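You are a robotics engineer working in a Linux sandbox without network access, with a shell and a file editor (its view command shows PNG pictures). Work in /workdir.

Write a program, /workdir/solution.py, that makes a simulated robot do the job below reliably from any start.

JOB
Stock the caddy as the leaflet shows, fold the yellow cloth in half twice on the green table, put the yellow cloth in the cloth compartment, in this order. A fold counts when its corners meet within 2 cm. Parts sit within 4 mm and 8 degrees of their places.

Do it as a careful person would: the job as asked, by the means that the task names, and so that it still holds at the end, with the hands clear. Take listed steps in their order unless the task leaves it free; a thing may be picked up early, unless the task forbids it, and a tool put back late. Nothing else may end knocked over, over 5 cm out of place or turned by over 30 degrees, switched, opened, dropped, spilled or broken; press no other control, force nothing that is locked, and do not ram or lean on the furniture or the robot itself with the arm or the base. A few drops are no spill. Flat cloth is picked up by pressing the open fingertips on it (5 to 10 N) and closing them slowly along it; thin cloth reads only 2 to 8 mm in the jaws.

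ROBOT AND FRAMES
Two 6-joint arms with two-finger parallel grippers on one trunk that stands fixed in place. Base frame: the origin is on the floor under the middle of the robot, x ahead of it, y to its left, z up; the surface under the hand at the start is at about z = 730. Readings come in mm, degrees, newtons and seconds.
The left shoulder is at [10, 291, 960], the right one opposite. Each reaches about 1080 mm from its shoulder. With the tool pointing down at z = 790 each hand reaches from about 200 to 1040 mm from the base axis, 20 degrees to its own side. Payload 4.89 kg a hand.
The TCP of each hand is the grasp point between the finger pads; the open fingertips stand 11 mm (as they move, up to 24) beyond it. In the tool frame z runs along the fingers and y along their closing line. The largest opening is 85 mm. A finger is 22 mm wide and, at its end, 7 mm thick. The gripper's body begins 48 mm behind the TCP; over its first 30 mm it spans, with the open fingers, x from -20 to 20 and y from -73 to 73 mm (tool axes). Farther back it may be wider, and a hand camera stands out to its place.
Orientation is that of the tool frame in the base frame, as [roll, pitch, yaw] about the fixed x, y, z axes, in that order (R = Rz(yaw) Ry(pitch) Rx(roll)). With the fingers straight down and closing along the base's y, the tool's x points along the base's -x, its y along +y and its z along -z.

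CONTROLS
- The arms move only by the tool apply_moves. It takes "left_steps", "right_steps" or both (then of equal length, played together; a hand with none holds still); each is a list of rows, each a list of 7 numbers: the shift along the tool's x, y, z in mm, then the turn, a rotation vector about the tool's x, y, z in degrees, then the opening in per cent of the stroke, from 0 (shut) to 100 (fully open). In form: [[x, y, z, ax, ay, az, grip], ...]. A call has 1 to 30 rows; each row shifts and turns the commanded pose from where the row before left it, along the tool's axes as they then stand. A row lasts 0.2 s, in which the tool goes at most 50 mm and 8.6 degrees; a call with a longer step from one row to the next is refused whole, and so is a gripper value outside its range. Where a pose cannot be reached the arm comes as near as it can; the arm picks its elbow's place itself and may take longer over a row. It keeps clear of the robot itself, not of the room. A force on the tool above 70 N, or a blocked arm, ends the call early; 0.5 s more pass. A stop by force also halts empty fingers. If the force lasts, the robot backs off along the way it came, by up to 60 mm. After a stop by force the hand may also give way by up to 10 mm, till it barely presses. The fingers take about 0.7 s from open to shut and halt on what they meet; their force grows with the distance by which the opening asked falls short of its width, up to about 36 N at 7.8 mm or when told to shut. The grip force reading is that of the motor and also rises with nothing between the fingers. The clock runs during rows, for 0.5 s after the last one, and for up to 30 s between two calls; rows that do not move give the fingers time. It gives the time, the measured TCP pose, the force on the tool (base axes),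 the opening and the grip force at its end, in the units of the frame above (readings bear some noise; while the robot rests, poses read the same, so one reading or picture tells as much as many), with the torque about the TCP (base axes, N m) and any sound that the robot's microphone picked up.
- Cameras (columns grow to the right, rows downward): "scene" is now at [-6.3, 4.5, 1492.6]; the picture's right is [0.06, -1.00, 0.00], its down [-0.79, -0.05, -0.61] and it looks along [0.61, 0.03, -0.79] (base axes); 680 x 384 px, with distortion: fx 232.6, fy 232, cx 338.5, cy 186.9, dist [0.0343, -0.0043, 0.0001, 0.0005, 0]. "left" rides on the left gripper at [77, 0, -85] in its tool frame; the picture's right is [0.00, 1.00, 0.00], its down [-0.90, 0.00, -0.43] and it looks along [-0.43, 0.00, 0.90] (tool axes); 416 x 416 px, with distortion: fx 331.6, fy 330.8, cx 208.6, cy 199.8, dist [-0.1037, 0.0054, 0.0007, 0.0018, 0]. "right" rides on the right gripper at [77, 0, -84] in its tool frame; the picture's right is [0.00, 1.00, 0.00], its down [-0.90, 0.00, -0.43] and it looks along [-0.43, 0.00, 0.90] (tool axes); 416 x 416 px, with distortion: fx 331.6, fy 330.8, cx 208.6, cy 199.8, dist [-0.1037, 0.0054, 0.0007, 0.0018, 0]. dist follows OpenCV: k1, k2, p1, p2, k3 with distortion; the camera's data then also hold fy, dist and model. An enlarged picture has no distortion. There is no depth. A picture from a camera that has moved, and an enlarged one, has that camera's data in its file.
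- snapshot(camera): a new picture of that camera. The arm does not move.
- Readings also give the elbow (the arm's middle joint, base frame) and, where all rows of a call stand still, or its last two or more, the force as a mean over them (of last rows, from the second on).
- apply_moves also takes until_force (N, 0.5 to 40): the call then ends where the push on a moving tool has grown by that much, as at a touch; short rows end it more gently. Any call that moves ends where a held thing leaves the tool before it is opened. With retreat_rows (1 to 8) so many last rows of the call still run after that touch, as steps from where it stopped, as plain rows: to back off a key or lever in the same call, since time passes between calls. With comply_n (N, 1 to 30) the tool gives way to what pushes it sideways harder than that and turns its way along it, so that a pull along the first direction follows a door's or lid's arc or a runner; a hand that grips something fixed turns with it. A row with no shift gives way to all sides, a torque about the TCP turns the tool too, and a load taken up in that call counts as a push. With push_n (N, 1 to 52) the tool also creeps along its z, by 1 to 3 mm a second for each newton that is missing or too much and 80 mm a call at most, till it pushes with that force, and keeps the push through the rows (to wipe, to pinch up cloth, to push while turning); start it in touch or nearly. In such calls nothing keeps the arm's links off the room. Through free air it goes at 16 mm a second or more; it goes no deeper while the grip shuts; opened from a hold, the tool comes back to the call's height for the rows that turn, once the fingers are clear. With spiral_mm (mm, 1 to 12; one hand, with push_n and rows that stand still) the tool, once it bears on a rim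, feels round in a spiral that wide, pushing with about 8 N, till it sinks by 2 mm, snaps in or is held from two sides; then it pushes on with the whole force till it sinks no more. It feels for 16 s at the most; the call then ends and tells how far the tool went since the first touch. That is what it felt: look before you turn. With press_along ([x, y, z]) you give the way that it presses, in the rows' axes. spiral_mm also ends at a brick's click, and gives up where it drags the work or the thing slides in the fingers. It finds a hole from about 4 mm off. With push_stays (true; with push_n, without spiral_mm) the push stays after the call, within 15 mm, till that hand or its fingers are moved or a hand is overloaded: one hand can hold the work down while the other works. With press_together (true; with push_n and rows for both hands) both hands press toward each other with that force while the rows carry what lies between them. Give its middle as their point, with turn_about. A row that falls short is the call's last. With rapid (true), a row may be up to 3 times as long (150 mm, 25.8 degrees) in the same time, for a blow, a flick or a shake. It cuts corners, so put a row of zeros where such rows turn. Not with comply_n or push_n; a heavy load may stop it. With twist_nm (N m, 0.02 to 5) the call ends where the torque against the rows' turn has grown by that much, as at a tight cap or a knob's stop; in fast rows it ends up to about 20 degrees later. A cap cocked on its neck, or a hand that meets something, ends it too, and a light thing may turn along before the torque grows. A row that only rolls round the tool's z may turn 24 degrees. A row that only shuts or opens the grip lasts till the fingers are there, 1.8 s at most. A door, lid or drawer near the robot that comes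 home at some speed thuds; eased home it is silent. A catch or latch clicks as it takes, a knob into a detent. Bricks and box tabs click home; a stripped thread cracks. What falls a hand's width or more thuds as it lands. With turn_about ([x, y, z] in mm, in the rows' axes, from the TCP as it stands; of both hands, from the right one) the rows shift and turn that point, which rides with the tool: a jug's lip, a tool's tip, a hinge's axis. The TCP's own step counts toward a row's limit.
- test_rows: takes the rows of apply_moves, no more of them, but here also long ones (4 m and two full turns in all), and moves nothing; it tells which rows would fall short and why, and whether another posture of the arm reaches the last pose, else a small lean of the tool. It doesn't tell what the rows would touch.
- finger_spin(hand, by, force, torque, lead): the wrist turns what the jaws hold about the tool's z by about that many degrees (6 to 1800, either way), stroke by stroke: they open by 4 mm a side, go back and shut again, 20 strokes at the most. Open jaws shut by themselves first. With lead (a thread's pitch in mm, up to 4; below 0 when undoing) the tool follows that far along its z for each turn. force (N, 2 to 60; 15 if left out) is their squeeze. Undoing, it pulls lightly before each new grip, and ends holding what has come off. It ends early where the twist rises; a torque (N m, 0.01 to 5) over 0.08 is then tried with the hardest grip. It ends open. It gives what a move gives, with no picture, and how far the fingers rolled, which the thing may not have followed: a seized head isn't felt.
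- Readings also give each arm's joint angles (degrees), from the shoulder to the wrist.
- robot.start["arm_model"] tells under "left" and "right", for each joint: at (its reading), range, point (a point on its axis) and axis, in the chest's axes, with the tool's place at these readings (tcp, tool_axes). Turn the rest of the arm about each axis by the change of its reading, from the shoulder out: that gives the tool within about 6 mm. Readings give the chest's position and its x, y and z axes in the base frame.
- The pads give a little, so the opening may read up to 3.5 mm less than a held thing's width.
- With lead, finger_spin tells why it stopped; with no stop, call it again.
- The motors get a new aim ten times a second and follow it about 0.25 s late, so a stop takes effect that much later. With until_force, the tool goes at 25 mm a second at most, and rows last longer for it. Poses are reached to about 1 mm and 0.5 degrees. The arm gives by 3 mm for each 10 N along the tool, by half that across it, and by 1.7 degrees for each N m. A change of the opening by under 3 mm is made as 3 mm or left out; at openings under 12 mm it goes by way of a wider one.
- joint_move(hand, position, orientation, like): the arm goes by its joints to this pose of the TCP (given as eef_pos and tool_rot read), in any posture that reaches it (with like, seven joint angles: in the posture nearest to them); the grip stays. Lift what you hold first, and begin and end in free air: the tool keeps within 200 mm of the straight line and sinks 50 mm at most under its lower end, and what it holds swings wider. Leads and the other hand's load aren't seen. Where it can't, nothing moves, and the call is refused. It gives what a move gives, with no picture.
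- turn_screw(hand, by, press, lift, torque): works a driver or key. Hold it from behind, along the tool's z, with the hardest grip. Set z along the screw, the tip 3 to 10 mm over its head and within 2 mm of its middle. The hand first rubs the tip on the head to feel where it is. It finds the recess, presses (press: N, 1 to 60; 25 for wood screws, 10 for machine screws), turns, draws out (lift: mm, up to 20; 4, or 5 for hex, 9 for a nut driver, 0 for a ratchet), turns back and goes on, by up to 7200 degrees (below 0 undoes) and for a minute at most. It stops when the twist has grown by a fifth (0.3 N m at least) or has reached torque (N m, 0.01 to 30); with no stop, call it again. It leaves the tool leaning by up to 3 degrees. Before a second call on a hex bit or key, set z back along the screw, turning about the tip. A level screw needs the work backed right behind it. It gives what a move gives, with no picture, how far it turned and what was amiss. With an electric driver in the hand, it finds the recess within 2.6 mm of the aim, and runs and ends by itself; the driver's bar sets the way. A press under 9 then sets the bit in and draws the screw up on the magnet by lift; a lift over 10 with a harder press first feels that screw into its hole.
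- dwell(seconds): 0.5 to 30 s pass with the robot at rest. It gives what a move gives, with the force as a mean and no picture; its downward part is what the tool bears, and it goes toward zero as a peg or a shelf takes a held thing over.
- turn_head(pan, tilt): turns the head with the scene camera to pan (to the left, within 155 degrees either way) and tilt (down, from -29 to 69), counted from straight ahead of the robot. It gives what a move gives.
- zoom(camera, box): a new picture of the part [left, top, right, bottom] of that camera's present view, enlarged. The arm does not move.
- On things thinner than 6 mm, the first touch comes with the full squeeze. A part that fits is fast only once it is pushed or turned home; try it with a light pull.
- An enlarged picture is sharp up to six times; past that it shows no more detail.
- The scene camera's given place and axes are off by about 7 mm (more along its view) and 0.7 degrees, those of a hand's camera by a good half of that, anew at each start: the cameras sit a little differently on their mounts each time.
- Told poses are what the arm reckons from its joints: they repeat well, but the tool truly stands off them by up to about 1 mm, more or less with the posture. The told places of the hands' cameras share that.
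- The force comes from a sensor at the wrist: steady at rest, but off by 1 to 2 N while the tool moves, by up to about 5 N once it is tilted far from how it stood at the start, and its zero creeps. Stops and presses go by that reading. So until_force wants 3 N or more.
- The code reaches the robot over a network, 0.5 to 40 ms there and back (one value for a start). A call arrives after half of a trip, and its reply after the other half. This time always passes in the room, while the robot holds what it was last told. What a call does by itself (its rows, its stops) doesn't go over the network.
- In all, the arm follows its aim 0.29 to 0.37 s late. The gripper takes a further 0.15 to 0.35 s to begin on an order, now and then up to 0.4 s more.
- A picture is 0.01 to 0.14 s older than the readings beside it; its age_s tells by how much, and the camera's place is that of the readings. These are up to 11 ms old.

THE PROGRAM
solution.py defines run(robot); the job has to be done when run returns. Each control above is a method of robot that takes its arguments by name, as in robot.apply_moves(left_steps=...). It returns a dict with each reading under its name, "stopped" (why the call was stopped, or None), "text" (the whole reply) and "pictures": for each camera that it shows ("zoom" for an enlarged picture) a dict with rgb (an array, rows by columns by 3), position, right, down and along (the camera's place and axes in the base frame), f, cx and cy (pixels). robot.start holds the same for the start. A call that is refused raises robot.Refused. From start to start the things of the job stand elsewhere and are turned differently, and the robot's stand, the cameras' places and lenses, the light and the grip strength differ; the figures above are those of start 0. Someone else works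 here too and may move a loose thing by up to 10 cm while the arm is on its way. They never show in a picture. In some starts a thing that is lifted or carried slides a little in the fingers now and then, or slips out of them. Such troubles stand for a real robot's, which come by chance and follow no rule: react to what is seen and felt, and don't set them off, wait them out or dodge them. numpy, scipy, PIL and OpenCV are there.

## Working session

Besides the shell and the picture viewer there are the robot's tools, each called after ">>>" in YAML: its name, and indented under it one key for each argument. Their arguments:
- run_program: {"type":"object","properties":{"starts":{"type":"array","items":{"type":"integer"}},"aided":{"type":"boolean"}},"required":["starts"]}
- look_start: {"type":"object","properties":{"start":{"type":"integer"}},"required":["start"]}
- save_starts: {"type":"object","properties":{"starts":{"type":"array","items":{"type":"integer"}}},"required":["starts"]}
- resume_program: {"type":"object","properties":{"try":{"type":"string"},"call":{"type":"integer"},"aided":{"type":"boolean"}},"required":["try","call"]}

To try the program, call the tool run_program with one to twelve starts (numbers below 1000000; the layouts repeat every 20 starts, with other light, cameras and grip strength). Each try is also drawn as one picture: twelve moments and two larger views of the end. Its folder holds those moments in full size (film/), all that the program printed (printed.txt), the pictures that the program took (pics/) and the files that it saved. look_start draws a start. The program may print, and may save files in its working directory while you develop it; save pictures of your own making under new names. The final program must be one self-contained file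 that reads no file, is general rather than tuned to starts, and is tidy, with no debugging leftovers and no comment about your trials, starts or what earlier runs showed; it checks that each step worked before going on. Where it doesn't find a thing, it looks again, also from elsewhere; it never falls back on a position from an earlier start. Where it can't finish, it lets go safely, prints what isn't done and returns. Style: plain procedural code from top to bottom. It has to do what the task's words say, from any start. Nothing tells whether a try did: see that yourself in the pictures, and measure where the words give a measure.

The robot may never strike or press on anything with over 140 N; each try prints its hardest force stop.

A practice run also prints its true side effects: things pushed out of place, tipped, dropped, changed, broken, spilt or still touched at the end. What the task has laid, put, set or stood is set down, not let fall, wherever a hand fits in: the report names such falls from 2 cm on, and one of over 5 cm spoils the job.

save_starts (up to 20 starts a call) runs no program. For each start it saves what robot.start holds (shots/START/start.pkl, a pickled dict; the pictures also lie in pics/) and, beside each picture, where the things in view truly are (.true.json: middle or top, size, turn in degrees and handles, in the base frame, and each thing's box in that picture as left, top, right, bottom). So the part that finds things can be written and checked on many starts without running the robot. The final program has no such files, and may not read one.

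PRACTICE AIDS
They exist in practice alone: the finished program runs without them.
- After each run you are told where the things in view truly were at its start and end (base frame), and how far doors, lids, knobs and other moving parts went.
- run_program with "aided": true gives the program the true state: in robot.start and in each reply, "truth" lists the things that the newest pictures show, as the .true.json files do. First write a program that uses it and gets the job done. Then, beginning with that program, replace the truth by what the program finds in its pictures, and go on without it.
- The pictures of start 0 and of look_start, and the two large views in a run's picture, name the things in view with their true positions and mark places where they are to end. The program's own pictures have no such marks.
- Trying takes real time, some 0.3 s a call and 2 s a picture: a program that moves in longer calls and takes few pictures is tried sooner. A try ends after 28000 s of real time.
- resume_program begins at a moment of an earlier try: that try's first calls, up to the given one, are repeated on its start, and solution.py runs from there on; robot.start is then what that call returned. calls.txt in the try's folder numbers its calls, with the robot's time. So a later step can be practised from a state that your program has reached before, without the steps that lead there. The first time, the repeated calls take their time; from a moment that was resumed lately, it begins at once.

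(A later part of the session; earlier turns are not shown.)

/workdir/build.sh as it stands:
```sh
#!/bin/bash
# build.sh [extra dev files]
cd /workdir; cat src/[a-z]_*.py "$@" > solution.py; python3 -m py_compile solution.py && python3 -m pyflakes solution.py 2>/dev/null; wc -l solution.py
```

```bash
cd /workdir && wc -l src/*.py && cat src/f_cloth.py
```

```text
  123 src/a_head.py
  217 src/b_move.py
   74 src/c_see.py
  266 src/d_find.py
  370 src/e_parts.py
  730 src/f_cloth.py
   34 src/z_run.py
 1814 total


# ---------------------------------------------------------------- seeing the cloth
# A cloth as seen is its outline and the points within it, both in x and y, and how far inside the outline
# the edges of its layers show.

def cloth_in(pic, around, half, step, z):
    """The largest yellow patch over the green table within a square, taken to lie at this height."""
    near, right, left = S['table']
    points = flat(around, TABLE + z) + grid(half, step).reshape(int(2 * half / step) + 1, -1, 3)
    pixels = project(pic, points)
    tint = sample(pic['rgb'][..., 0].astype(np.float32) - pic['rgb'][..., 2], pixels)
    mask = ((sample(coloured(pic, 'yellow'), pixels) > 0.5) & (tint > 0.45 * cv2.dilate(tint, np.ones((7, 7)))) &
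            (points[..., 0] > near - 60) & (points[..., 1] > right) & (points[..., 1] < left)).astype(np.uint8)
    contour = max(cv2.findContours(mask, cv2.RETR_EXTERNAL, cv2.CHAIN_APPROX_NONE)[0], key=cv2.contourArea, default=None)
    if contour is None or cv2.contourArea(contour) * step ** 2 < 5000:
        return None
    filled = cv2.fillPoly(np.zeros_like(mask), [contour], 1)
    shade = np.log(cv2.GaussianBlur(sample(pic['rgb'][..., 0].astype(np.float32), pixels), (0, 0), 0.8) + 5)
    edges = cv2.morphologyEx(shade, cv2.MORPH_GRADIENT, np.ones((3, 3))) > 0.1
    depths = np.sort(cv2.distanceTransform(filled, cv2.DIST_L2, 5) * edges, axis=None)
    return points[contour[:, 0, 1], contour[:, 0, 0], :2], points[filled > 0][:, :2], step * depths[-6]


def cloth_from_head():
    for hand in HANDS:
        park(hand)
    for pan, tilt in ((10, 52), (35, 48), (-20, 48)):
        call('turn_head', pan=pan, tilt=tilt)
        cloth = cloth_in(head_picture(), (S['table'][0] + 300, np.mean(S['table'][1:])), 600, 4, 10)
        if cloth:
            return cloth[1].mean(0)
    raise RuntimeError("the yellow cloth wasn't found")


def look_down(point, distance):
    """The left hand's picture from above a point, with the right arm out of the way."""
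    poses = [view(flat(point, TABLE), down(0, lean), distance) for lean in range(-12, 40, 6)]
    pose = next((pose for pose in poses if reachable('left', *pose)), poses[-1])
    raised = {hand: (lifted(hand, 190), S['aim'][hand][1]) for hand in HANDS}
    goals = {'left': pose, 'right': (np.array([min(point[0], 600), min(point[1] - 330, raised['right'][0][1]), TABLE + 260]), down())}
    ways = {hand: route(hand, raised[hand], goals[hand]) for hand in HANDS}
    if not move({hand: [raised[hand], ways[hand][0], (*goals[hand], 85)] for hand in HANDS}, wait=1):
        go('right', *goals['right'])
        go('left', *pose, 85, wait=1)
    return snapshot('left')


def look_at_cloth(around=None, z=2):
    """The whole cloth as seen from above, beginning with a look around a place or at the free table."""
    around = work_area() + [22, 10] if around is None else around
    for attempt in range(6):
        around = cloth_from_head() if around is None else around
        pic = look_down(around, 490 + 30 * attempt)
        cloth = cloth_in(pic, around, 330, 1, z)
        if cloth:
            u, v = project(pic, np.insert(cloth[0], 2, TABLE + z, axis=1)).T
            clear_of_fingers = (v < 242) | (abs(u - pic['cx']) < 98)
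            if clear_of_fingers.all() and min(u.min(), v.min()) > 5 and max(u.max(), v.max()) < 410:
                return cloth
        around = cloth and (cloth[0].min(0) + cloth[0].max(0)) / 2
    raise RuntimeError("the yellow cloth wasn't seen whole")


def find_table_edge():
    """Note where the green top begins, as the left hand's camera sees it from above."""
    near, right, left = S['table']
    pic = look_down(work_area() - [60, 0], 490)
    offsets = grid(40, 1).reshape(81, 81, 3) * [1, 5, 0]
    green = sample(coloured(pic, 'table'), project(pic, offsets + [near, work_area()[1], TABLE])).mean(1)
    if green.max() > 0.2 and green[0] < green.max() / 2:
        S['table'] = (near + offsets[np.argmax(green > green.max() / 2), 0, 0], right, left)


def openness(cloth):
    return len(cloth[1]) / CLOTH ** 2


def wedge(cloth, point, reach):
    """The direction in which the cloth lies from a point of its outline, and the angle that it fills there."""
    offsets = cloth[1][abs(cloth[1][:, 0] - point[0]) < reach] - point
    offsets = offsets[np.hypot(*offsets.T) < reach]
    return unit(offsets.mean(0)), 360 * len(offsets) / (np.pi * reach ** 2)


def bluntness(cloth, point):
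    """How much blunter than a cloth's corner the outline is at a point."""
    return (max(0, wedge(cloth, point, 16)[1] - 106) + max(0, wedge(cloth, point, 40)[1] - 100)) / 20


def square_corner(cloth, tip, along):
    """Whether a tip is a flat corner with one of its edges in this direction."""
    inward, angle = wedge(cloth, tip, 45)
    return 78 < angle < 108 and 0.55 < inward @ along < 0.83


def tips(cloth):
    """The points where the outline juts out."""
    outline, found = cloth[0], []
    bends = cv2.approxPolyDP(outline.astype(np.float32)[:, None], 4, True)[:, 0].astype(float)
    for point in sorted(bends, key=lambda point: wedge(cloth, point, 40)[1]):
        inward, angle = wedge(cloth, point, 40)
        if angle < 155 and all(norm(point - other) > 22 for other in found):
            close = outline[np.hypot(*(outline - point).T) < 14]
            found.append(close[np.argmin(close @ inward)])
    return found


def extremes(cloth, turned=0):
    """The outermost points of a four-sided cloth that lies turned by about this much: near right, far right,
    far left and near left."""
    angle = turned + wrap(cv2.minAreaRect(cloth[0].astype(np.float32))[2] - turned, 90)
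    return np.array([cloth[0][np.argmax(cloth[0] @ way(angle + a))] for a in (-135, -45, 45, 135)])


def corners_of(cloth, turned=0):
    """Where its sides meet, in the same order."""
    ends, lines = extremes(cloth, turned), []
    for a, b in zip(ends, np.roll(ends, -1, 0)):
        length = max(norm(b - a), 1)
        share, off = ((cloth[0] - a) @ way(heading(b - a) + square) / length for square in (0, 90))
        side = (abs(share - 0.5) < 0.4) & (abs(off) < 0.2)
        slope, start = np.polyfit(share[side], off[side], 1) if side.sum() > 20 else (0, 0)
        normal = way(heading(b - a) + 90 + np.degrees(slope))
        lines.append([*normal, normal @ (a + start * length * normal)])
    return np.array([np.linalg.lstsq(pair[:, :2], pair[:, 2], rcond=None)[0] for pair in np.stack([np.roll(lines, 1, 0), lines], 1)])


def sides_of(corners):
    """The lengths of the right, the far, the left and the near side."""
    return np.hypot(*(corners - np.roll(corners, -1, 0)).T)


def missing(cloth, corners):
    """By how much the outline falls short of each corner."""
    return np.array([((corner - cloth[0]) @ unit(corner - corners.mean(0))).min() for corner in corners])


def four_sided(cloth):
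    corners = corners_of(cloth)
    return openness(cloth) > 0.68 and 185 < sides_of(corners).min() and sides_of(corners).max() < 300


def faults(cloth):
    """How far each corner of a nearly open cloth is from lying flat. Up to 1 is as good as flat.
    Short sides are mostly put down to the far hem, which was held last."""
    ends = extremes(cloth)
    shapes = [max(abs(wedge(cloth, end, 16)[1] - 104) / 22, abs(wedge(cloth, end, 40)[1] - 95) / 14, norm(end - corner) / 7)
              for end, corner in zip(ends, corners_of(cloth))]
    short = np.maximum(0, CLOTH - 4 - sides_of(ends))
    return shapes + (short + np.roll(short, 1)) / [40, 18, 18, 40]


def skew(cloth):
    """How far the far edge is shifted to the left of the near one, measured against the right and the left side."""
    ends = extremes(cloth)
    return (norm(ends[2] - ends[0]) - norm(ends[3] - ends[1])) / np.sqrt(2)


def cloth_end(cloth, point, outward):
    """A point near the outline, moved along a direction to where the cloth ends."""
    along, aside = ((cloth[0] - point) @ way(heading(outward) + square) for square in (0, 90))
    return point + outward * along[(abs(aside) < 12) & (abs(along) < 40)].max(initial=-40)


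def folded(cloth, times, allowance):
    """Whether the cloth has the shape of one folded once or twice, with no layer standing out or turned back."""
    corners = corners_of(cloth, FOLD_HEADING - 180)
    excess = sides_of(corners) - np.array([3 - times, 1, 3 - times, 1]) * CLOTH / 2
    return (-10 - allowance < excess.min() and excess.max() < 4.5 + allowance and missing(cloth, corners).max() < 7.5 + allowance and
            abs(openness(cloth) - 0.5 ** times) < 0.022 + allowance / 400 and cloth[2] < 20 + allowance)


# ---------------------------------------------------------------- handling the cloth

def work_area():
    """The middle of the free place beside the caddy."""
    wall = in_caddy(grid(1, 2) * [*CADDY_HALF, 0])[:, 1].max()
    return np.array([S['table'][0] + 170, wall + 200])


def fingertips_at(spot, z, R, opening=0):
    """The hand's pose that brings the lowest edge of the fingertips to a height over a spot of the table."""
    edge = -11 * np.sign(R[2, 0]) * min(1, abs(R[2, 0]) / 0.1)
    return flat(spot, TABLE + z) - R @ [edge, 0, finger_length(opening)], R


def stretched_to(hand, spot, z, R):
    """The same for shut fingers, which lean away from the shoulder or toward it as far as the arm's reach needs."""
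    away = spot - shoulder(hand)[:2]
    for angle in range(0, 46, 3):
        A = tipped(away, angle if norm(away) > 600 else -angle) @ R
        p = flat(spot, TABLE + z) - A[:, 2] * finger_length(0)
        if STRETCH[0] + 5 < stretch_and_roll(hand, p, A)[0] < STRETCH[1] - 5:
            break
    return p, A


def fingertips(hand):
    p, R = S['aim'][hand]
    return p + R[:, 2] * finger_length(0)


def leans_for(hand, spot, yaw, opening):
    """The leans with which a hand can press both fingertips on a spot, the least first."""
    points, leans = hand_points(opening), []
    for lean in (0, 12, -12, 22, -22, 32, -32) if spot[0] > S['table'][0] + 5 else ():
        poses = [fingertips_at(spot, z, down(yaw, lean), opening) for z in (0, 60)]
        if all(reachable(hand, *pose) for pose in poses) and clearance(poses[0][0] + points @ poses[0][1].T) > 10:
            leans.append(lean)
    return leans


def press(spots, newtons, floor=0):
    """Set each hand's fingertips gently on its spot, on a floor of this height, with about this force."""
    free = {hand: force(hand)[2] for hand in spots}
    heights = {hand: floor + np.array([4.5, 2, 1.3 - newtons / 3.3]) for hand in spots}
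    for hand in spots:
        S['aim'][hand] = (measured(hand)[0], S['aim'][hand][1])
    for attempt in range(5):
        move({hand: [fingertips_at(spot, z, S['aim'][hand][1], width(hand)) for z in heights[hand]] for hand, spot in spots.items()},
             step=10, wait=1)
        lack = {hand: newtons - force(hand)[2] + free[hand] for hand in spots}
        if max(map(abs, lack.values())) < 2:
            break
        heights = {hand: heights[hand][-1:] - np.clip(lack[hand] / 3.3, -3, 3) for hand in spots}


def slide_fingers(shifts, first, last, rise, pace=6, ease=2):
    """Open or shut the fingers along the cloth while each hand moves by its shift, then raise the hands.
    They ease off where they are nearly shut, and go on when a ridge gives way between them."""
    openings = [*np.linspace(first, max(last, 12), int(abs(last - first) / pace) + 1)[1:], last, last, last]
    ways = {}
    for hand, shift in shifts.items():
        p, R = S['aim'][hand]
        ways[hand] = [(p + shift * (opening - first) / (last - first) + UP * np.interp(opening, (12, 24), (ease, 0)) -
                       0.85 * (finger_length(opening) - finger_length(first)) * R[:, 2], R, opening) for opening in openings]
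        ways[hand].append((ways[hand][-1][0] + UP * rise, R, last))
    for attempt in range(3):
        if move(ways) or last > first or 'held thing' not in str(S['reply']['stopped']):
            break
        ways = {hand: [station for station in ways[hand] if station[2] < max(map(width, ways)) + 3] for hand in ways}


def approach(hand, spot, R, opening):
    """The stations that bring the fingertips just over a spot."""
    above = stretched_to(hand, spot, 140, R)
    return [route(hand, S['aim'][hand], above)[0], (*above, opening)] + [fingertips_at(spot, z, R, opening) for z in (60, 20)]


def touch(grips, opening, newtons, floor=0):
    """Press each hand's fingertips on its spot, turned as given. Tells whether the hands got there."""
    arrived = move({hand: approach(hand, *grip[:2], opening) for hand, grip in grips.items()}, wait=1)
    if arrived:
        press({hand: grip[0] for hand, grip in grips.items()}, newtons, floor)
    return arrived


def holding(hands):
    return all(0.9 < width(hand) < 20 for hand in hands)


def pinch(grips, opening, newtons=6, pace=6, floor=0, ease=2):
    """Pinch up the cloth, shifting the hands while the fingers shut. Tells whether every hand holds cloth."""
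    if touch(grips, opening, newtons, floor):
        slide_fingers({hand: flat(grip[2]) for hand, grip in grips.items()}, opening, 0, 8, pace, ease)
    return holding(grips)


def let_go(hands):
    """Open the hands and raise them. If they are in the air, they first lower the cloth onto the free table."""
    held = np.mean([fingertips(hand) for hand in hands], 0)
    if held[2] > TABLE + 40:
        shift = flat(work_area()) - flat(held)
        move({hand: [(lifted(hand, 190),), (lifted(hand, 190) + shift,),
                     (shifted(hand, shift + UP * (TABLE + 25 - fingertips(hand)[2])),)] for hand in hands})
    move({hand: [(None, None, 42), (None,), (None,), (None,), (lifted(hand, 90),)] for hand in hands})


def line_held():
    """The line between both hands' fingertips: each hand's rotation against it, its span, middle and heading."""
    left, right = (fingertips(hand)[:2] for hand in HANDS)
    angle = 90 + wrap(heading(left - right) - 90)
    return {hand: spin(-angle) @ S['aim'][hand][1] for hand in HANDS}, norm(left - right), (left + right) / 2, angle


def holding_at(holds, span, centre, z, angle=90, tilt=np.eye(3)):
    """The poses of both hands that bring the held line's middle to a place and height, at this heading."""
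    return {hand: stretched_to(hand, centre + SIDE[hand] * span / 2 * way(angle), z, tilt @ spin(angle) @ R)
            for hand, R in holds.items()}


def carry_cloth(stations, **options):
    """Take the hands through the stations. Tells whether they got there and still hold the cloth."""
    done = move({hand: [station[hand] for station in stations] for hand in stations[0]}, **options)
    return done and holding(stations[0])


def unroll(spots, turned, ahead, z):
    """Let go of a rolled-up hem and brush it open: the fingers slide ahead, low over the cloth, and rise."""
< truncated lines 310-465 >
...her, *S['aim'][other])) and A[:, 1] @ R[:, 1] > -0.1]
        if options:
            go(hand, lifted(hand, 50), opening=44)
            pinch({hand: (spot + 14 * across, options[0], (0, 0))}, 44, 7, 8)
    return holding(HANDS)


def setting_down(hand, spot, R):
    """The rotation nearest to this one with which a hand can press both fingertips on a spot."""
    yaw = heading(R[:, 1]) - 90
    leans = leans_for(hand, spot, yaw, 44)
    return down(yaw, leans[0]) if leans else stretched_to(hand, spot, 0, R)[1]


def stretch_edge(grips, across):
    """Hang the cloth from an edge, draw that taut and lay the cloth down. On the way it is drawn up over the table's
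    edge, which combs out tucked corners. Leaving, the fingers unroll the hem. Gives the places where it was held."""
    start, end = lay_ends()
    places = [grips[hand][0] for hand in HANDS]
    if pinch_tips(grips, across):
        holds, span, centre, angle = line_held()
        if carry_cloth(hanging_up(holds, span, centre, angle), wait=1):
            move({hand: [(shifted(hand, [0, SIDE[hand] * max(8, 155 - span / 2), 0]),)] for hand in HANDS}, step=4, until_force=3)
            holds, span = upright(holds), line_held()[1] - 5
            spots = {hand: end + [0, SIDE[hand] * span / 2] for hand in HANDS}
            turned = {hand: setting_down(hand, spots[hand] + [48, 0], spin(90) @ holds[hand]) for hand in HANDS}
            laying = [holding_at(holds, span, start + [x, 0], z) for x, z in ((5, 90), (70, 60))]
            laying += [{hand: fingertips_at(spots[hand] + [x, 0], z, turned[hand]) for hand in HANDS} for x, z in ((-30, 40), (0, 7))]
            if carry_cloth(laying, step=30):
                unroll(spots, turned, way(0), 5)
                return [spot + [40, 0] for spot in spots.values()]
        places = [fingertips(hand)[:2] for hand in HANDS]
    let_go(HANDS)
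    return places


def square_up(cloth):
    """Draw a skewed cloth square: press on the ends of its short diagonal and slide the hands apart."""
    ends = extremes(cloth)[[3, 1] if skew(cloth) > 0 else [2, 0]]
    along = unit(ends[0] - ends[1])
    spots = {hand: end - SIDE[hand] * 48 * along for hand, end in zip(HANDS, ends)}
    if touch({hand: (spot, setting_down(hand, spot, down(heading(spot - shoulder(hand)[:2])))) for hand, spot in spots.items()}, 32, 5):
        move({hand: [(shifted(hand, SIDE[hand] * flat(along) * (2.3 + 0.38 * abs(skew(cloth)))),)] for hand in HANDS}, step=3)
    move({hand: [(lifted(hand, 90),)] for hand in HANDS})


def smooth(cloth, limit):
    """Iron a nearly open cloth and draw it square while that helps. Gives the cloth and whether it then lies flat."""
    before, pulls = np.inf, 0
    while four_sided(cloth) and openness(cloth) > 0.8 and sides_of(corners_of(cloth)).min() > 222:
        corners, fault = corners_of(cloth), faults(cloth)
        excess = np.maximum(fault - 0.85, 0).sum()
        if missing(cloth, corners).max() < 7 * limit and abs(skew(cloth)) > 4 * max(limit, fault.max()) and pulls < 4:
            square_up(cloth)
            pulls += 1
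        elif 0.15 < excess < 0.7 * before:
            before = excess
            for k in np.flatnonzero(fault > max(0.9, 0.55 * fault.max())):
                iron(corners[k], unit(corners.mean(0) - corners[k]))
        else:
            return cloth, fault.max() < limit and abs(skew(cloth)) < 7 * limit
        cloth = look_at_cloth()
    return cloth, False


def spread(cloth):
    """Work the cloth until it lies flat and square, and give it as it then lies."""
    used, best, idle = [], 0, 0
    for attempt in range(30):
        cloth, lies_flat = smooth(cloth, 1.25 + 0.05 * max(0, attempt - 6))
        if lies_flat:
            return cloth
        best, idle = max(best, openness(cloth)), 0 if openness(cloth) > best + 0.04 else idle + 1
        plan = idle < 3 + 3 * (best > 0.75) and best_edge(cloth, used)
        if plan:
            used = stretch_edge(*plan)
        else:
            used, best = drag_out(cloth, used), 0
        cloth = look_at_cloth()
    raise RuntimeError("the yellow cloth didn't come to lie flat")


# ---------------------------------------------------------------- folding the cloth

def first_fold(cloth):
    """Lift the cloth by its middle line and lay it down doubled, with the crease toward the robot's right.
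    The way down sweeps the hems back along the table and then keeps the cloth taut."""
    corners = corners_of(cloth)
    along = unit(corners[2:].sum(0) - corners[:2].sum(0))
    spots = {'left': corners[2:].mean(0) - 16 * along, 'right': corners[:2].mean(0) + 16 * along}
    grips = {hand: (spot, leaning(hand, [spot], heading(along) - 180, 0, 6 * SIDE[hand]), (0, 0)) for hand, spot in spots.items()}
    if not pinch(grips, 44, 9):
        return let_go(HANDS)
    holds, span, centre, angle = line_held()
    ahead = way(FOLD_HEADING + 90)
    path = ((154, 140, 0), (142, 114, 0), (86, 106, 0), (48, 80, 0), (16, 41, 21), (0, 12, 35))
    for end in (work_area() - [x, 0] for x in range(22, 63, 10)):
        stations = [holding_at(upright(holds), span - 3, end - back * ahead, z, FOLD_HEADING, tipped(-ahead, lean)) for back, z, lean in path]
        if reachable('right', *stations[0]['right']):
            break
    if not (carry_cloth([holding_at(holds, span - 3, centre, 150, angle), stations[0]], step=30, wait=2) and
            carry_cloth(stations[1:], step=18, wait=1)):
        return let_go(HANDS)
    move({hand: [(shifted(hand, UP * 4), None, 16), (None,), (None,), (shifted(hand, flat(36 * ahead, 24)),),
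                 (shifted(hand, flat(36 * ahead, 120)),)] for hand in HANDS}, step=20)


def leaning(hand, spots, yaw, first, step):
    """The rotation with the least lean, from the first on, with which a hand reaches each of these spots."""
    for lean in range(first, 41 * np.sign(step), step):
        if all(reachable(hand, *fingertips_at(spot, 0, down(yaw, lean))) for spot in spots):
            break
    return down(yaw, lean)


def second_fold(strip):
    """Lay the doubled cloth's far end on its near end. One finger of each hand stands on the cloth while the other
    rolls the end up against it; the right hand leans aside to leave room."""
    corners = corners_of(strip, FOLD_HEADING - 180)
    angle = heading(corners[3] - corners[2]) - 90
    across, ahead = way(angle), way(angle + 90)
    ends = {'left': corners[2] - 24 * across, 'right': corners[1] + 12 * across}
    spots = {hand: cloth_end(strip, end, -ahead) + 18 * ahead for hand, end in ends.items()}
    goals = {hand: cloth_end(strip, end + CLOTH * ahead, ahead) - 40 * ahead + 3 * across for hand, end in ends.items()}
    for aside in (28, 32, 36):
        turned = {hand: leaning(hand, [spots[hand], goals[hand]], angle + flip, lean, 6)
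                  for hand, flip, lean in (('left', -180, 0), ('right', 0, aside))}
        if lines_apart(*(arm_line(hand, *fingertips_at(goals[hand], 10, tipped(-ahead, 15) @ turned[hand])) for hand in HANDS)):
            break
    tilted = {hand: tipped(ahead, 4) @ turned[hand] for hand in HANDS}
    if touch({hand: (spots[hand], tilted[hand]) for hand in HANDS}, 50, 10, 2.3):
        slide_fingers({hand: flat(25 * ahead, -1.7) for hand in HANDS}, 50, 0, 0, ease=1)
    arc = ((0, 10, 0), (0.2, 55, 4.5), (0.45, 86, 12), (0.7, 68, 15), (0.9, 32, 15), (1, 11, 15))
    stations = [{hand: fingertips_at((1 - share) * (spots[hand] + 25 * ahead) + share * goals[hand], z, tipped(-ahead, lean) @ turned[hand])
                 for hand in HANDS} for share, z, lean in arc]
    if holding(HANDS) and carry_cloth(stations, step=18, wait=1):
        unroll(goals, tilted, ahead, 11)
    else:
        let_go(HANDS)


def loose_corner(quarter, outward):
    """The corner of the twice folded cloth that lies most in a direction, and the direction of its diagonal."""
    corners = corners_of(quarter, FOLD_HEADING)
    k = np.argmax(corners @ outward)
    return corners[k], unit(corners[k] - corners[k - 2])


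# ---------------------------------------------------------------- putting the cloth away
# The folded cloth is slid till its loose corners stand out over the table's near edge, and is taken there by its faces.

def scooping(place, z, opening, lean):
    """The left hand's station that has its lower fingertip at a place and height, with the fingers slanting ahead."""
    R = tipped(way(0), 35) @ down(90, lean)
    return flat(place, TABLE + z) - R @ [0, opening / 2, finger_length(opening)], R, opening


def stowing(length, lean):
    """The places, heights and rotations through which the left hand lays the cloth into the compartment, from where
    it hangs by this length over one corner to where its loose corners lie in the opposite one."""
    outward = way(S['caddy'][2] + 45)
    end = in_caddy(COMPARTMENT)[:2] + (length - 100) * outward
    start = end - (length - 2) * outward + 12 * way(S['caddy'][2])
    path = ((0, length + 6, 0), (0.12, length - 10, 0), (0.42, 0.76 * length, 6), (0.72, 0.45 * length, 14),
            (0.92, 0.18 * length, 20), (1, 8 + lean / 6, 20))
    return [(start + share * (end - start), CADDY_FLOOR + z, tipped(-outward, slant) @ down(S['caddy'][2] - 45, lean))
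            for share, z, slant in path]


def scoop_lean(y):
    """The least lean with which the left hand can scoop this far to the left and then reach the compartment."""
    for lean in range(0, 31, 6):
        poses = [scooping((S['table'][0] - 50, y), z, 85, lean)[:2] for z in (-24, 30, 110)]
        poses += [(flat(place, TABLE + z) - R[:, 2] * finger_length(0), R) for place, z, R in stowing(160, lean)]
        if all(reachable('left', *pose) for pose in poses):
            break
    return lean


def slide_to_edge(quarter, outward):
    """Press on the folded cloth, turn its loose corners toward the robot and slide them out over the table's edge.
    Gives the place where it then lies."""
    corner, outward = loose_corner(quarter, outward)
    spot, yaw = corner - 88 * outward, heading(outward) - 90
    least = work_area()[1] - 70
    goal = np.array([S['table'][0] - 31 + ((quarter[0] - spot) @ outward).max(), min(np.arange(max(spot[1], least + 1), least, -10), key=lambda y: scoop_lean(y + 10))])
    turning = np.array([max(spot[0], S['table'][0] + 150), goal[1]]) if abs(wrap(yaw - 90)) > 20 else goal
    stations = ((spot, yaw), (turning, yaw), (turning, 90), (goal, 90))
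    lean = next((lean for lean in (0, 10, -10, 20, -20) if
                 all(reachable('left', *fingertips_at(place, 5, down(angle, lean), 76)) for place, angle in stations)), 0)
    if touch({'left': (spot, down(yaw, lean))}, 76, 5, 7):
        offset = (S['aim']['left'][0] - flat(spot)) @ down(yaw, lean)
        move({'left': [(flat(place) + down(angle, lean) @ offset, down(angle, lean)) for place, angle in stations[1:]]}, step=14, wait=1)
    go('left', lifted('left', 90))
    return goal


def scoop(tip, lean):
    """Take the overhanging corners with one finger above them and one that comes up from well below, under any that
    droop. Tells whether the layers lie flat between the fingers; if they don't, they are let go again."""
    near = S['table'][0]
    rise = (tip[0] - near + 20) / 0.82
    above = [scooping((tip[0] + x, tip[1]), z, 85, lean) for x, z in ((-20, 120), (-20, 30), (-6, -20))]
    under = [scooping((near + x, tip[1]), z, 85, lean) for x, z in ((rise - 10, -34), (rise, -34), (rise / 2 - 3, -10), (-2, 7))]
    if move({'left': [route('left', S['aim']['left'], above[0][:2])[0]] + above}, wait=1) and move({'left': under}, step=6, wait=1):
        slide_fingers({'left': 39.5 * under[0][1][:, 1]}, 85, 0, 0, 9, 0)
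        if 2 < width('left') < 7:
            return True
        slide_fingers({'left': -39.5 * under[0][1][:, 1]}, 0, 85, 0, 9, 0)
    move({'left': under[::-1] + above[::-1]}, step=15)
    return False


def lay_in_compartment(grip, length, lean):
    """Lift the scooped cloth from the place of its grip, lay it into the compartment and pat its loose corners down."""
    laying, outward = stowing(length, lean), way(S['caddy'][2] + 45)
    (start, _, R), (end, _, slanted) = laying[0], laying[-1]
    lift = [(grip + [x, 0], z, tipped(way(0), slant) @ down(90, lean)) for x, z, slant in ((15, 45, 35), (65, 125, 17), (130, length + 80, 0))]
    hang = lift + [(start + [30, 110], length + 100, down(0, lean)), (start, length + 60, R), laying[0]]
    for stations, step in ((hang, 25), (laying[1:], 16)):
        if not carry_cloth([{'left': stretched_to('left', *station)} for station in stations], step=step, wait=3):
            return let_go(['left'])
    away = [stretched_to('left', end + x * outward, z, A) for x, z, A in ((20, 32, slanted), (32, 60, R), (20, 120, R))]
    move({'left': [(shifted('left', UP * 3), None, 20), (None,), (None,)] + away}, step=10)
    spot = end + 18 * outward
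    touch({'left': (spot, setting_down('left', spot, R))}, 0, 8, CADDY_FLOOR + 6)
    go('left', lifted('left', 120))


def look_at_caddy():
    for x, distance in ((-30, 330), (30, 420)):
        if refind_caddy(look_down(in_caddy([x, 0, 0]), distance)) is not None:
            break


def put_away(quarter):
    """Take the folded cloth from the table to the compartment. Gives the cloth as it then lies."""
    outward = way(FOLD_HEADING - 45)
    look_at_caddy()
    park('right')
    for attempt in range(3):
        quarter, outward = look_at_cloth(slide_to_edge(quarter, outward) + [40, 0], 6), way(180)
        if not folded(quarter, 2, 10):
            break
        near, xs = S['table'][0], quarter[0][:, 0]
        tip = np.array([xs.min(), quarter[0][xs < xs.min() + 25, 1].mean()])
        if 23 < near - tip[0] < 38 and scoop(tip, scoop_lean(tip[1])):
            lay_in_compartment(np.array([near - 1, tip[1]]), xs.max() - near + 1, scoop_lean(tip[1]))
            look_at_caddy()
            return look_at_cloth(in_caddy(COMPARTMENT)[:2], CADDY_FLOOR + 8)
    return look_at_cloth(quarter[1].mean(0))


def fold_and_stow():
    """Spread the cloth, fold it twice and put it away, checking each step. After a bad one it is spread anew."""
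    find_table_edge()
    cloth = look_at_cloth()
    for allowance in (0, 0, 1, 1, 2, 3, 5, 8):
        first_fold(spread(cloth))
        cloth = look_at_cloth(work_area(), 4)
        if not folded(cloth, 1, allowance + 1):
            continue
        second_fold(cloth)
        cloth = look_at_cloth(work_area() + [-20, 90], 8)
        if not folded(cloth, 2, allowance + 8):
            continue
        corner, outward = loose_corner(cloth, way(FOLD_HEADING - 45))
        iron(corner, way(heading(outward) + 191), 6)
        cloth = look_at_cloth(cloth[1].mean(0), 8)
        if not folded(cloth, 2, allowance):
            continue
        cloth = put_away(cloth)
        if folded(cloth, 2, allowance + 1) and in_compartment(cloth[0], 3).all():
            return
    raise RuntimeError("the yellow cloth didn't come out neatly folded")
```

```bash
cd /workdir && cat src/z_run.py dev/r_flat.py sum.sh && cat dev/chooks.py | head -150
```

```text
# ---------------------------------------------------------------- the job

def begin(robot):
    S.clear()
    S.update({'robot': robot, 'reply': robot.start, 'parts': {}, 'stocked': [], 'dropped': set(), 'head shift': np.zeros(3),
              'mount': {hand: np.zeros(6) for hand in HANDS}, 'grip': {hand: 100.0 for hand in HANDS}})
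    S['aim'] = {hand: measured(hand) for hand in HANDS}


def clear_hands():
    """Lower whatever is still held until it rests, let it go, and take both hands away."""
    S['aim'] = {hand: measured(hand) for hand in HANDS}
    held = [hand for hand in HANDS if width(hand) > 0.85 * S['grip'][hand] + 0.9 and S['grip'][hand] < 60]
    if held:
        move({hand: [(shifted(hand, UP * (TABLE + 8 - fingertips(hand)[2])),)] for hand in held}, step=5, until_force=4)
        move({hand: [(None, None, width(hand) + 12), (None,), (None,), (None,)] for hand in held})
    for hand in HANDS:
        park(hand)


def run(robot):
    begin(robot)
    try:
        survey()
        for name in PARTS:
            stock(name)
        fold_and_stow()
        print('Done: the caddy is stocked, and the yellow cloth lies folded twice in its compartment.')
    except (RuntimeError, robot.Refused) as trouble:
        undone = [f'the {name} into its holder' for name in loose_parts()] + ['the yellow cloth folded and into its compartment']
        print(f'Stopped, because {trouble}. Not done: {"; ".join(undone)}.')
    clear_hands()
_lac=look_at_cloth
def _capped(*a):
    if S['reply']['time']>S['cap']: raise RuntimeError('dev cap')
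    return _lac(*a)
look_at_cloth=_capped
def _note(n,show=lambda *a:()):
    g=globals()[n]
    def w(*a,**k):
        log('NOTE',n,*show(*a)); return g(*a,**k)
    globals()[n]=w
_note('pinch_tips',lambda g,a:(S.get('var','')+('^' if a@way(heading(g['left'][0]-g['right'][0])-90)>0 else 'v'),''.join('t' if abs(norm(x[2])-10)<.1 else 'r' for x in g.values())))
_note('drag_out'); _note('let_go'); _note('square_up',lambda c:(skew(c),)); _note('iron',lambda c,i,*f:(round(heading(-i)),))
_ff=first_fold
def first_fold(c):
    S['cap']=max(S['cap'],S['reply']['time']+175) if not S.get('flat') else S['cap']; S['flat']=True; log('FLAT',S['reply']['time'],_gaps(),skew(c)); _ff(c)
_fo=folded
def folded(c,times,allowance):
    r=_fo(c,times,allowance); C=corners_of(c,-48)
    log('FOLD',times,allowance,r,S['reply']['time'],'sides',sides_of(C),'miss',missing(c,C),openness(c),'seam',round(c[2]),'gaps',_gaps(),_rel() if times==2 else '',*([_corners().mean(0)-in_caddy(COMPARTMENT),c[1].mean(0)-in_caddy(COMPARTMENT)[:2]] if in_compartment(c[1].mean(0)) else []))
    return r or (S.get('lenient') and _fo(c,times,allowance+6))
_sc=scoop
def scoop(tip,lean):
    r=_sc(tip,lean); log('STOW scoop',r,tip,S['table'][0],lean,width('left'),_gaps()); return r
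_fte=find_table_edge
def find_table_edge():
    a=S['table'][0]; _fte(); log('NOTE table',a,S['table'][0],S['caddy'][0]-195); S['cap']=S['reply']['time']+330; S['lenient']=True

_call2=call
def call(control,**kw):
    r=_call2(control,**kw)
    if S.get('flat') and control=='apply_moves' and _corners() is not None: log('   C',(_corners()-[0,0,730]).round().astype(int).tolist())
    return r
#!/bin/bash
r=$1; shift
for s in "$@"; do echo "== $s"; python3 - runs/${r}_start$s/log.txt <<'P'
import sys,re
o=''
for l in open(sys.argv[1]):
    w=l.split()
    if l.startswith('LOOK'):
        o+=f'{w[1]}:{w[6][1:]}'
        m=re.search(r'faults \[(.*)\] skew (\S+)',l)
        if m and float(w[6])>.8: o+=' f%.1f s%.0f'%(max(map(float,m.group(1).split())),float(m.group(2)))
        o+='|'
    elif l.startswith('NOTE pinch_tips'): o+=w[2]+w[3]+' '
    elif l.startswith('NOTE drag'): o+='D '
    elif l.startswith('NOTE let_go'): o+='x '
    elif l.startswith('NOTE square'): o+='SQ '
    elif l.startswith('NOTE iron'): o+='i'+w[2]+' '
    elif l.startswith('NOTE table'): o+='edge %.0f t%s '%(float(w[3])-float(w[4]),'')
    elif l.startswith('FOLD'):
        l=re.sub(r'(\d{2,})\.\d+',r'\1',l.strip()).replace('sides ','').replace('miss ','').replace('gaps ','').replace('FOLD ','F'); o+='\n  '+re.sub(r'\(\(.*\)\)','',l)+' '
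    elif l.startswith(('FLAT','STOW','NOTE')): o+='\n  '+l.strip()+' '
    elif 'STOP' in l and 'as much as' not in l: o+='!'+w[3].split(':')[0]+':'+l.split('STOP')[1].split(':')[1][:22].strip()+' '
print(o)
P
done

# ======== cloth hooks
_ci=cloth_in; _K=[0]; _TAG=['']
def _corners():
    t=_T.get('yellow cloth'); return np.array(t['own_corners']) if t else None
def _gaps():
    O=_corners(); return [int(round(norm(O[i]-O[j]))) for i,j in((0,1),(1,2),(2,3),(3,0),(0,2),(1,3))] if O is not None else None
def cloth_in(pic,around,half,step,z):
    c=_ci(pic,around,half,step,z)
    if step==1 and c:
        _K[0]+=1; m=c[1].mean(0).round(); pts=flat(m,TABLE+z)+grid(230,1).reshape(461,461,3)[::-1,::-1]
        u=project(pic,pts).astype(np.float32); im=np.ascontiguousarray(cv2.remap(pic['rgb'],u[...,0],u[...,1],cv2.INTER_LINEAR)[...,::-1])
        px=lambda q:(int(230-(q[1]-m[1])),int(230-(q[0]-m[0])))
        for q in tips(c): cv2.circle(im,px(q),3,(0,0,255),1)
        O=_corners()
        for i,q in enumerate(O if O is not None else []): cv2.putText(im,str(i),(px(q)[0]-4,px(q)[1]+4),0,0.5,(255,0,0),1)
        who=(_sys._getframe(2).f_back or _sys._getframe(2)).f_code.co_name[:7].strip('<>')
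        cv2.imwrite(f'top{_K[0]:02d}_{who}.png',im)
        C=corners_of(c,-48 if abs(openness(c)-.5)<.06 and S.get('flat') else 0)
        log('LOOK',_K[0],who,'t',S['reply']['time'],'open',openness(c),'sides',sides_of(C),'miss',missing(c,C),'gaps',_gaps(),*(['faults',faults(c),'skew',skew(c)] if openness(c)>.75 else []))
        _PICS.append((who,c[0].astype(np.float32),O,S['table'],S['caddy'],_N[0])); _pk.dump(_PICS,open('looks.pkl','wb'))
    return c
_pinch=pinch
def pinch(grips,*a,**k):
    r=_pinch(grips,*a,**k); log('PINCH',_sys._getframe(1).f_code.co_name,r,*[(h[0],g[0],width(h),round(S['reply'][h+'_grasp_force'])) for h,g in grips.items()]); return r
def _stocked():
    for n in PARTS: S['parts'][n]=holder_pose(n); S['stocked'].append(n)
def _rel(): 
    O=_corners(); return (O-O.mean(0)).round().astype(int).tolist()
```

```bash
cd /workdir && sed -n 306,470p src/f_cloth.py && ./build.sh dev/hooks.py dev/chooks.py dev/r_flat.py && wc -l solution.py
```

```text
def iron(corner, inward, floor=0):
    """Wipe a corner flat: one left finger stays on the cloth while the other slides out over the corner.
    On a stack of layers the sliding finger rises a little."""
    spot, slope = corner + 63 * inward, floor / 5
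    options = [(abs(lean) + abs(wrap(yaw - 30)) / 30, down(yaw, lean)) for yaw in heading(inward) + np.array([90, -90])
               for lean in leans_for('left', spot, yaw, 28) if lean in leans_for('left', spot - 28 * inward, yaw, 84)]
    if options and touch({'left': (spot, tipped(-inward, slope) @ min(options, key=lambda option: option[0])[1])}, 28, 6, floor):
        slide_fingers({'left': 28 * flat(-inward, np.radians(slope))}, 28, 84, 70, 8)


# ---------------------------------------------------------------- spreading the cloth

def drag_out(cloth, used):
    """Hang the cloth from a tip and lay it down along the table, which brings out its corners.
    Gives the place where that tip comes to lie."""
    centre, start, end = cloth[1].mean(0), work_area() + [30, 380], work_area() + [30, -100]

    def merit(tip):
        return norm(tip - centre) / 40 - bluntness(cloth, tip) - 3 * any(norm(tip - spot) < 60 for spot in used)

    choices = [(tip, wedge(cloth, tip, 30)[0]) for tip in sorted(tips(cloth), key=merit, reverse=True)]
    for tip, inward in choices + [(centre, way(0)), (centre, way(90))]:
        spot = tip + 22 * inward
        for twist in (0, 45):
            flips = sorted((0, -180), key=lambda flip: abs(wrap(heading(inward) + twist + flip) - 90 - twist - flip))
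            options = [(flip, lean) for flip in flips for lean in leans_for('left', spot, heading(inward) + twist + flip, 38)]
            if not options:
                continue
            flip, lean = options[0]
            yaw, R = heading(inward) + twist + flip, down(90 + twist + flip)
            if pinch({'left': (spot, down(yaw, lean), (0, 0))}, 38, pace=40, floor=CADDY_FLOOR * in_compartment(spot)):
                raised = stretched_to('left', spot, 200, down(yaw))
                drag = ((start - [0, 100], 345), (end + [0, 55], 30), (end, 10))
                if move({'left': [raised] + route('left', raised, stretched_to('left', start, 390, R))}, wait=1):
                    move({'left': [stretched_to('left', place, z, R) for place, z in drag]}, step=35)
                let_go(['left'])
                return [end - [0, 20]]
            let_go(['left'])
    raise RuntimeError("the yellow cloth couldn't be picked up")


def lay_ends():
    """Where the held edge begins and ends its way from the table's near edge toward the far side."""
    near, y = S['table'][0], work_area()[1] + 10
    far = shoulder('right')[0] + np.sqrt(1040 ** 2 - (y - 120 - shoulder('right')[1]) ** 2)
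    return np.array([near - 60, y]), np.array([min(near + 285, far - 85), y])


def tip_grips(hand, spot, yaws, angle):
    """The ways in which a hand can pinch a spot at about these yaws and follow the held line from its heading
    to the end of its way: the effort, the rotation and the arm's line, the easiest first."""
    goal, grips = lay_ends()[1] + [0, SIDE[hand] * 125], []
    for yaw in (facing + flip for facing in yaws for flip in (0, 180)):
        final = yaw + 90 - angle
        poses = [stretched_to(hand, place, z, down(a)) for place, z, a in ((spot, 100, yaw), (goal, 100, final), (goal, 8, final))]
        rolls = [stretch_and_roll(hand, *pose)[1] for pose in poses]
        if max(map(abs, rolls)) < 150 and np.ptp(rolls) < 150 and clearance(poses[2][0] + hand_points(44) @ poses[2][1].T) > 10:
            for lean in leans_for(hand, spot, yaw, 44):
                effort = abs(lean) / 40 + abs(wrap(yaw - yaws[0], 180)) / 40 + 0.2 * (way(final)[1] > 0)
                grips.append((effort, down(yaw, lean), arm_line(hand, *fingertips_at(spot, 0, down(yaw, lean)))))
    return sorted(grips, key=lambda grip: grip[0])


def upright(holds):
    return {hand: down(heading(R[:, 1]) - 90) for hand, R in holds.items()}


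def hanging_up(holds, span, centre, angle):
    """The stations that lift the held line and bring it square to the start of its way."""
    start = lay_ends()[0]
    return [holding_at(A, span - 3, centre + share * (start - centre), z, angle + share * (90 - angle))
            for share, z, A in ((0, 110, holds), (0.5, 230, holds), (1, 275, upright(holds)))]


def plan_edge(cloth, ends, insets):
    """How both hands can pinch an edge near its ends, the left one first: the effort and the grips. Given an inset,
    the hem is rolled up that far from the end; else the tip is squeezed from its sides. It is better if the cloth
    turns over on its way, for a hem that stays rolled then lies on top."""
    along = unit(ends[0] - ends[1])
    angle = 90 + wrap(heading(along) - 90)
    if abs(angle - 90) > 110:
        return None
    turns_over = (cloth[1].mean(0) - ends[0]) @ way(angle - 90) > 0
    across = way(angle - 90 if turns_over else angle + 90)
    choices = []
    for hand, end, inset in zip(HANDS, ends, insets):
        other, inward = -SIDE[hand] * along, wedge(cloth, end, 45)[0]
        if inset:
            spot, shift, yaws = cloth_end(cloth, end + inset * other, -across) + 11 * across, 18 * across, [angle]
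        else:
            spot, shift, yaws = end + 26 * inward, 10 * other, heading(inward) + np.array([0, 25, -25])
        tilt = tipped(across, 2 if inset else 0)
        choices.append([(effort, line, (spot, tilt @ R, shift)) for effort, R, line in tip_grips(hand, spot, yaws, angle)])
    pairs = [(a[0] + b[0], {'left': a[2], 'right': b[2]}) for a in choices[0] for b in choices[1] if lines_apart(a[1], b[1])]
    for effort, grips in sorted(pairs, key=lambda pair: pair[0])[:12]:
        left, right = (grips[hand][0] for hand in HANDS)
        lift = hanging_up({hand: spin(-angle) @ grips[hand][1] for hand in HANDS}, norm(left - right) - 20, (left + right) / 2, angle)
        if ways_apart({hand: approach(hand, *grips[hand][:2], 36) + [station[hand] for station in lift] for hand in HANDS}):
            return effort + abs(angle - 90) / 200 + (not turns_over) * (0.3 + 2 * four_sided(cloth)), grips, across
    return None


def sides_to_hold(cloth, used):
    """The sides of a nearly open cloth, each with its drawbacks, its ends and how far from these to pinch it."""
    corners = corners_of(cloth)
    cuts = missing(cloth, corners)
    held = np.array([any(norm(corner - spot) < 85 for spot in used) for corner in corners])
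    for pair in ([i, (i + step) % 4] for i in range(4) for step in (1, -1)):
        short = max(0, 264 - norm(corners[pair[0]] - corners[pair[1]]))
        yield short / 15 + np.maximum(0, cuts[pair] - 5).sum() / 20 + 1.2 * held[pair].sum(), corners[pair], np.clip(2 * cuts[pair] + 10, 22, 50)


def tips_to_hold(cloth, used):
    """The same for the pairs of tips that may be neighbouring corners. They are never the two that were held last."""
    points = tips(cloth)
    blunt = [bluntness(cloth, point) for point in points]
    held = [int(np.argmin([norm(point - spot) for point in points])) for spot in used if points]
    for i, j in ((i, j) for i, a in enumerate(points) for j, b in enumerate(points) if 180 < norm(a - b) < 335):
        length, along = norm(points[i] - points[j]), unit(points[j] - points[i])
        across = (cloth[0] - points[i]) @ way(heading(along) + 90)
        overhang = -(across * np.sign(across.mean())).min()
        cost = blunt[i] + blunt[j] + max(0, 266 - length) / 20 + max(0, length - 280) / 25 + max(0, overhang - 10) / 12
        if len(held) != 1:
            cost += (0, 0.6, np.inf)[sum(any(norm(points[k] - spot) < 70 for spot in used) for k in (i, j))]
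        elif held[0] in (i, j):
            cost += 2 * (length > max(290, np.hypot(*(cloth[0] - points[held[0]]).T).max() - 10)) - blunt[held[0]]
        else:
            cost += 3
        yield cost, (points[i], points[j]), [22 * square_corner(cloth, points[k], toward) for k, toward in ((i, along), (j, -along))]


def best_edge(cloth, used):
    """The grips with which the cloth is best hung up and laid down anew, or None."""
    best = (8 if len(used) == 1 or openness(cloth) > 0.48 else 3, None)
    edges = sides_to_hold(cloth, used) if four_sided(cloth) else tips_to_hold(cloth, used)
    for cost, ends, insets in sorted(edges, key=lambda edge: edge[0]):
        plan = cost < best[0] and plan_edge(cloth, ends, insets)
        if plan and cost + plan[0] < best[0]:
            best = (cost + plan[0], plan[1:])
    return best[1]


def pinch_tips(grips, across):
    """Pinch up two tips. A hand that slides off tries again across the edge between them, a little farther in."""
    if not pinch(grips, 36, 8, ease=1) and max(map(width, HANDS)) > 20:
        return False
    angle = line_held()[3]
    for hand, other in (HANDS, HANDS[::-1]):
        spot, R, _ = grips[hand]
        options = tip_grips(hand, spot, [angle], angle) if width(hand) <= 0.9 else []
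        options = [A for _, A, line in options if lines_apart(line, arm_line(other, *S['aim'][other])) and A[:, 1] @ R[:, 1] > -0.1]
        if options:
            go(hand, lifted(hand, 50), opening=44)
            pinch({hand: (spot + 14 * across, options[0], (0, 0))}, 44, 7, 8)
    return holding(HANDS)


def setting_down(hand, spot, R):
    """The rotation nearest to this one with which a hand can press both fingertips on a spot."""
    yaw = heading(R[:, 1]) - 90
    leans = leans_for(hand, spot, yaw, 44)
    return down(yaw, leans[0]) if leans else stretched_to(hand, spot, 0, R)[1]


def stretch_edge(grips, across):
1923 solution.py
1923 solution.py
```

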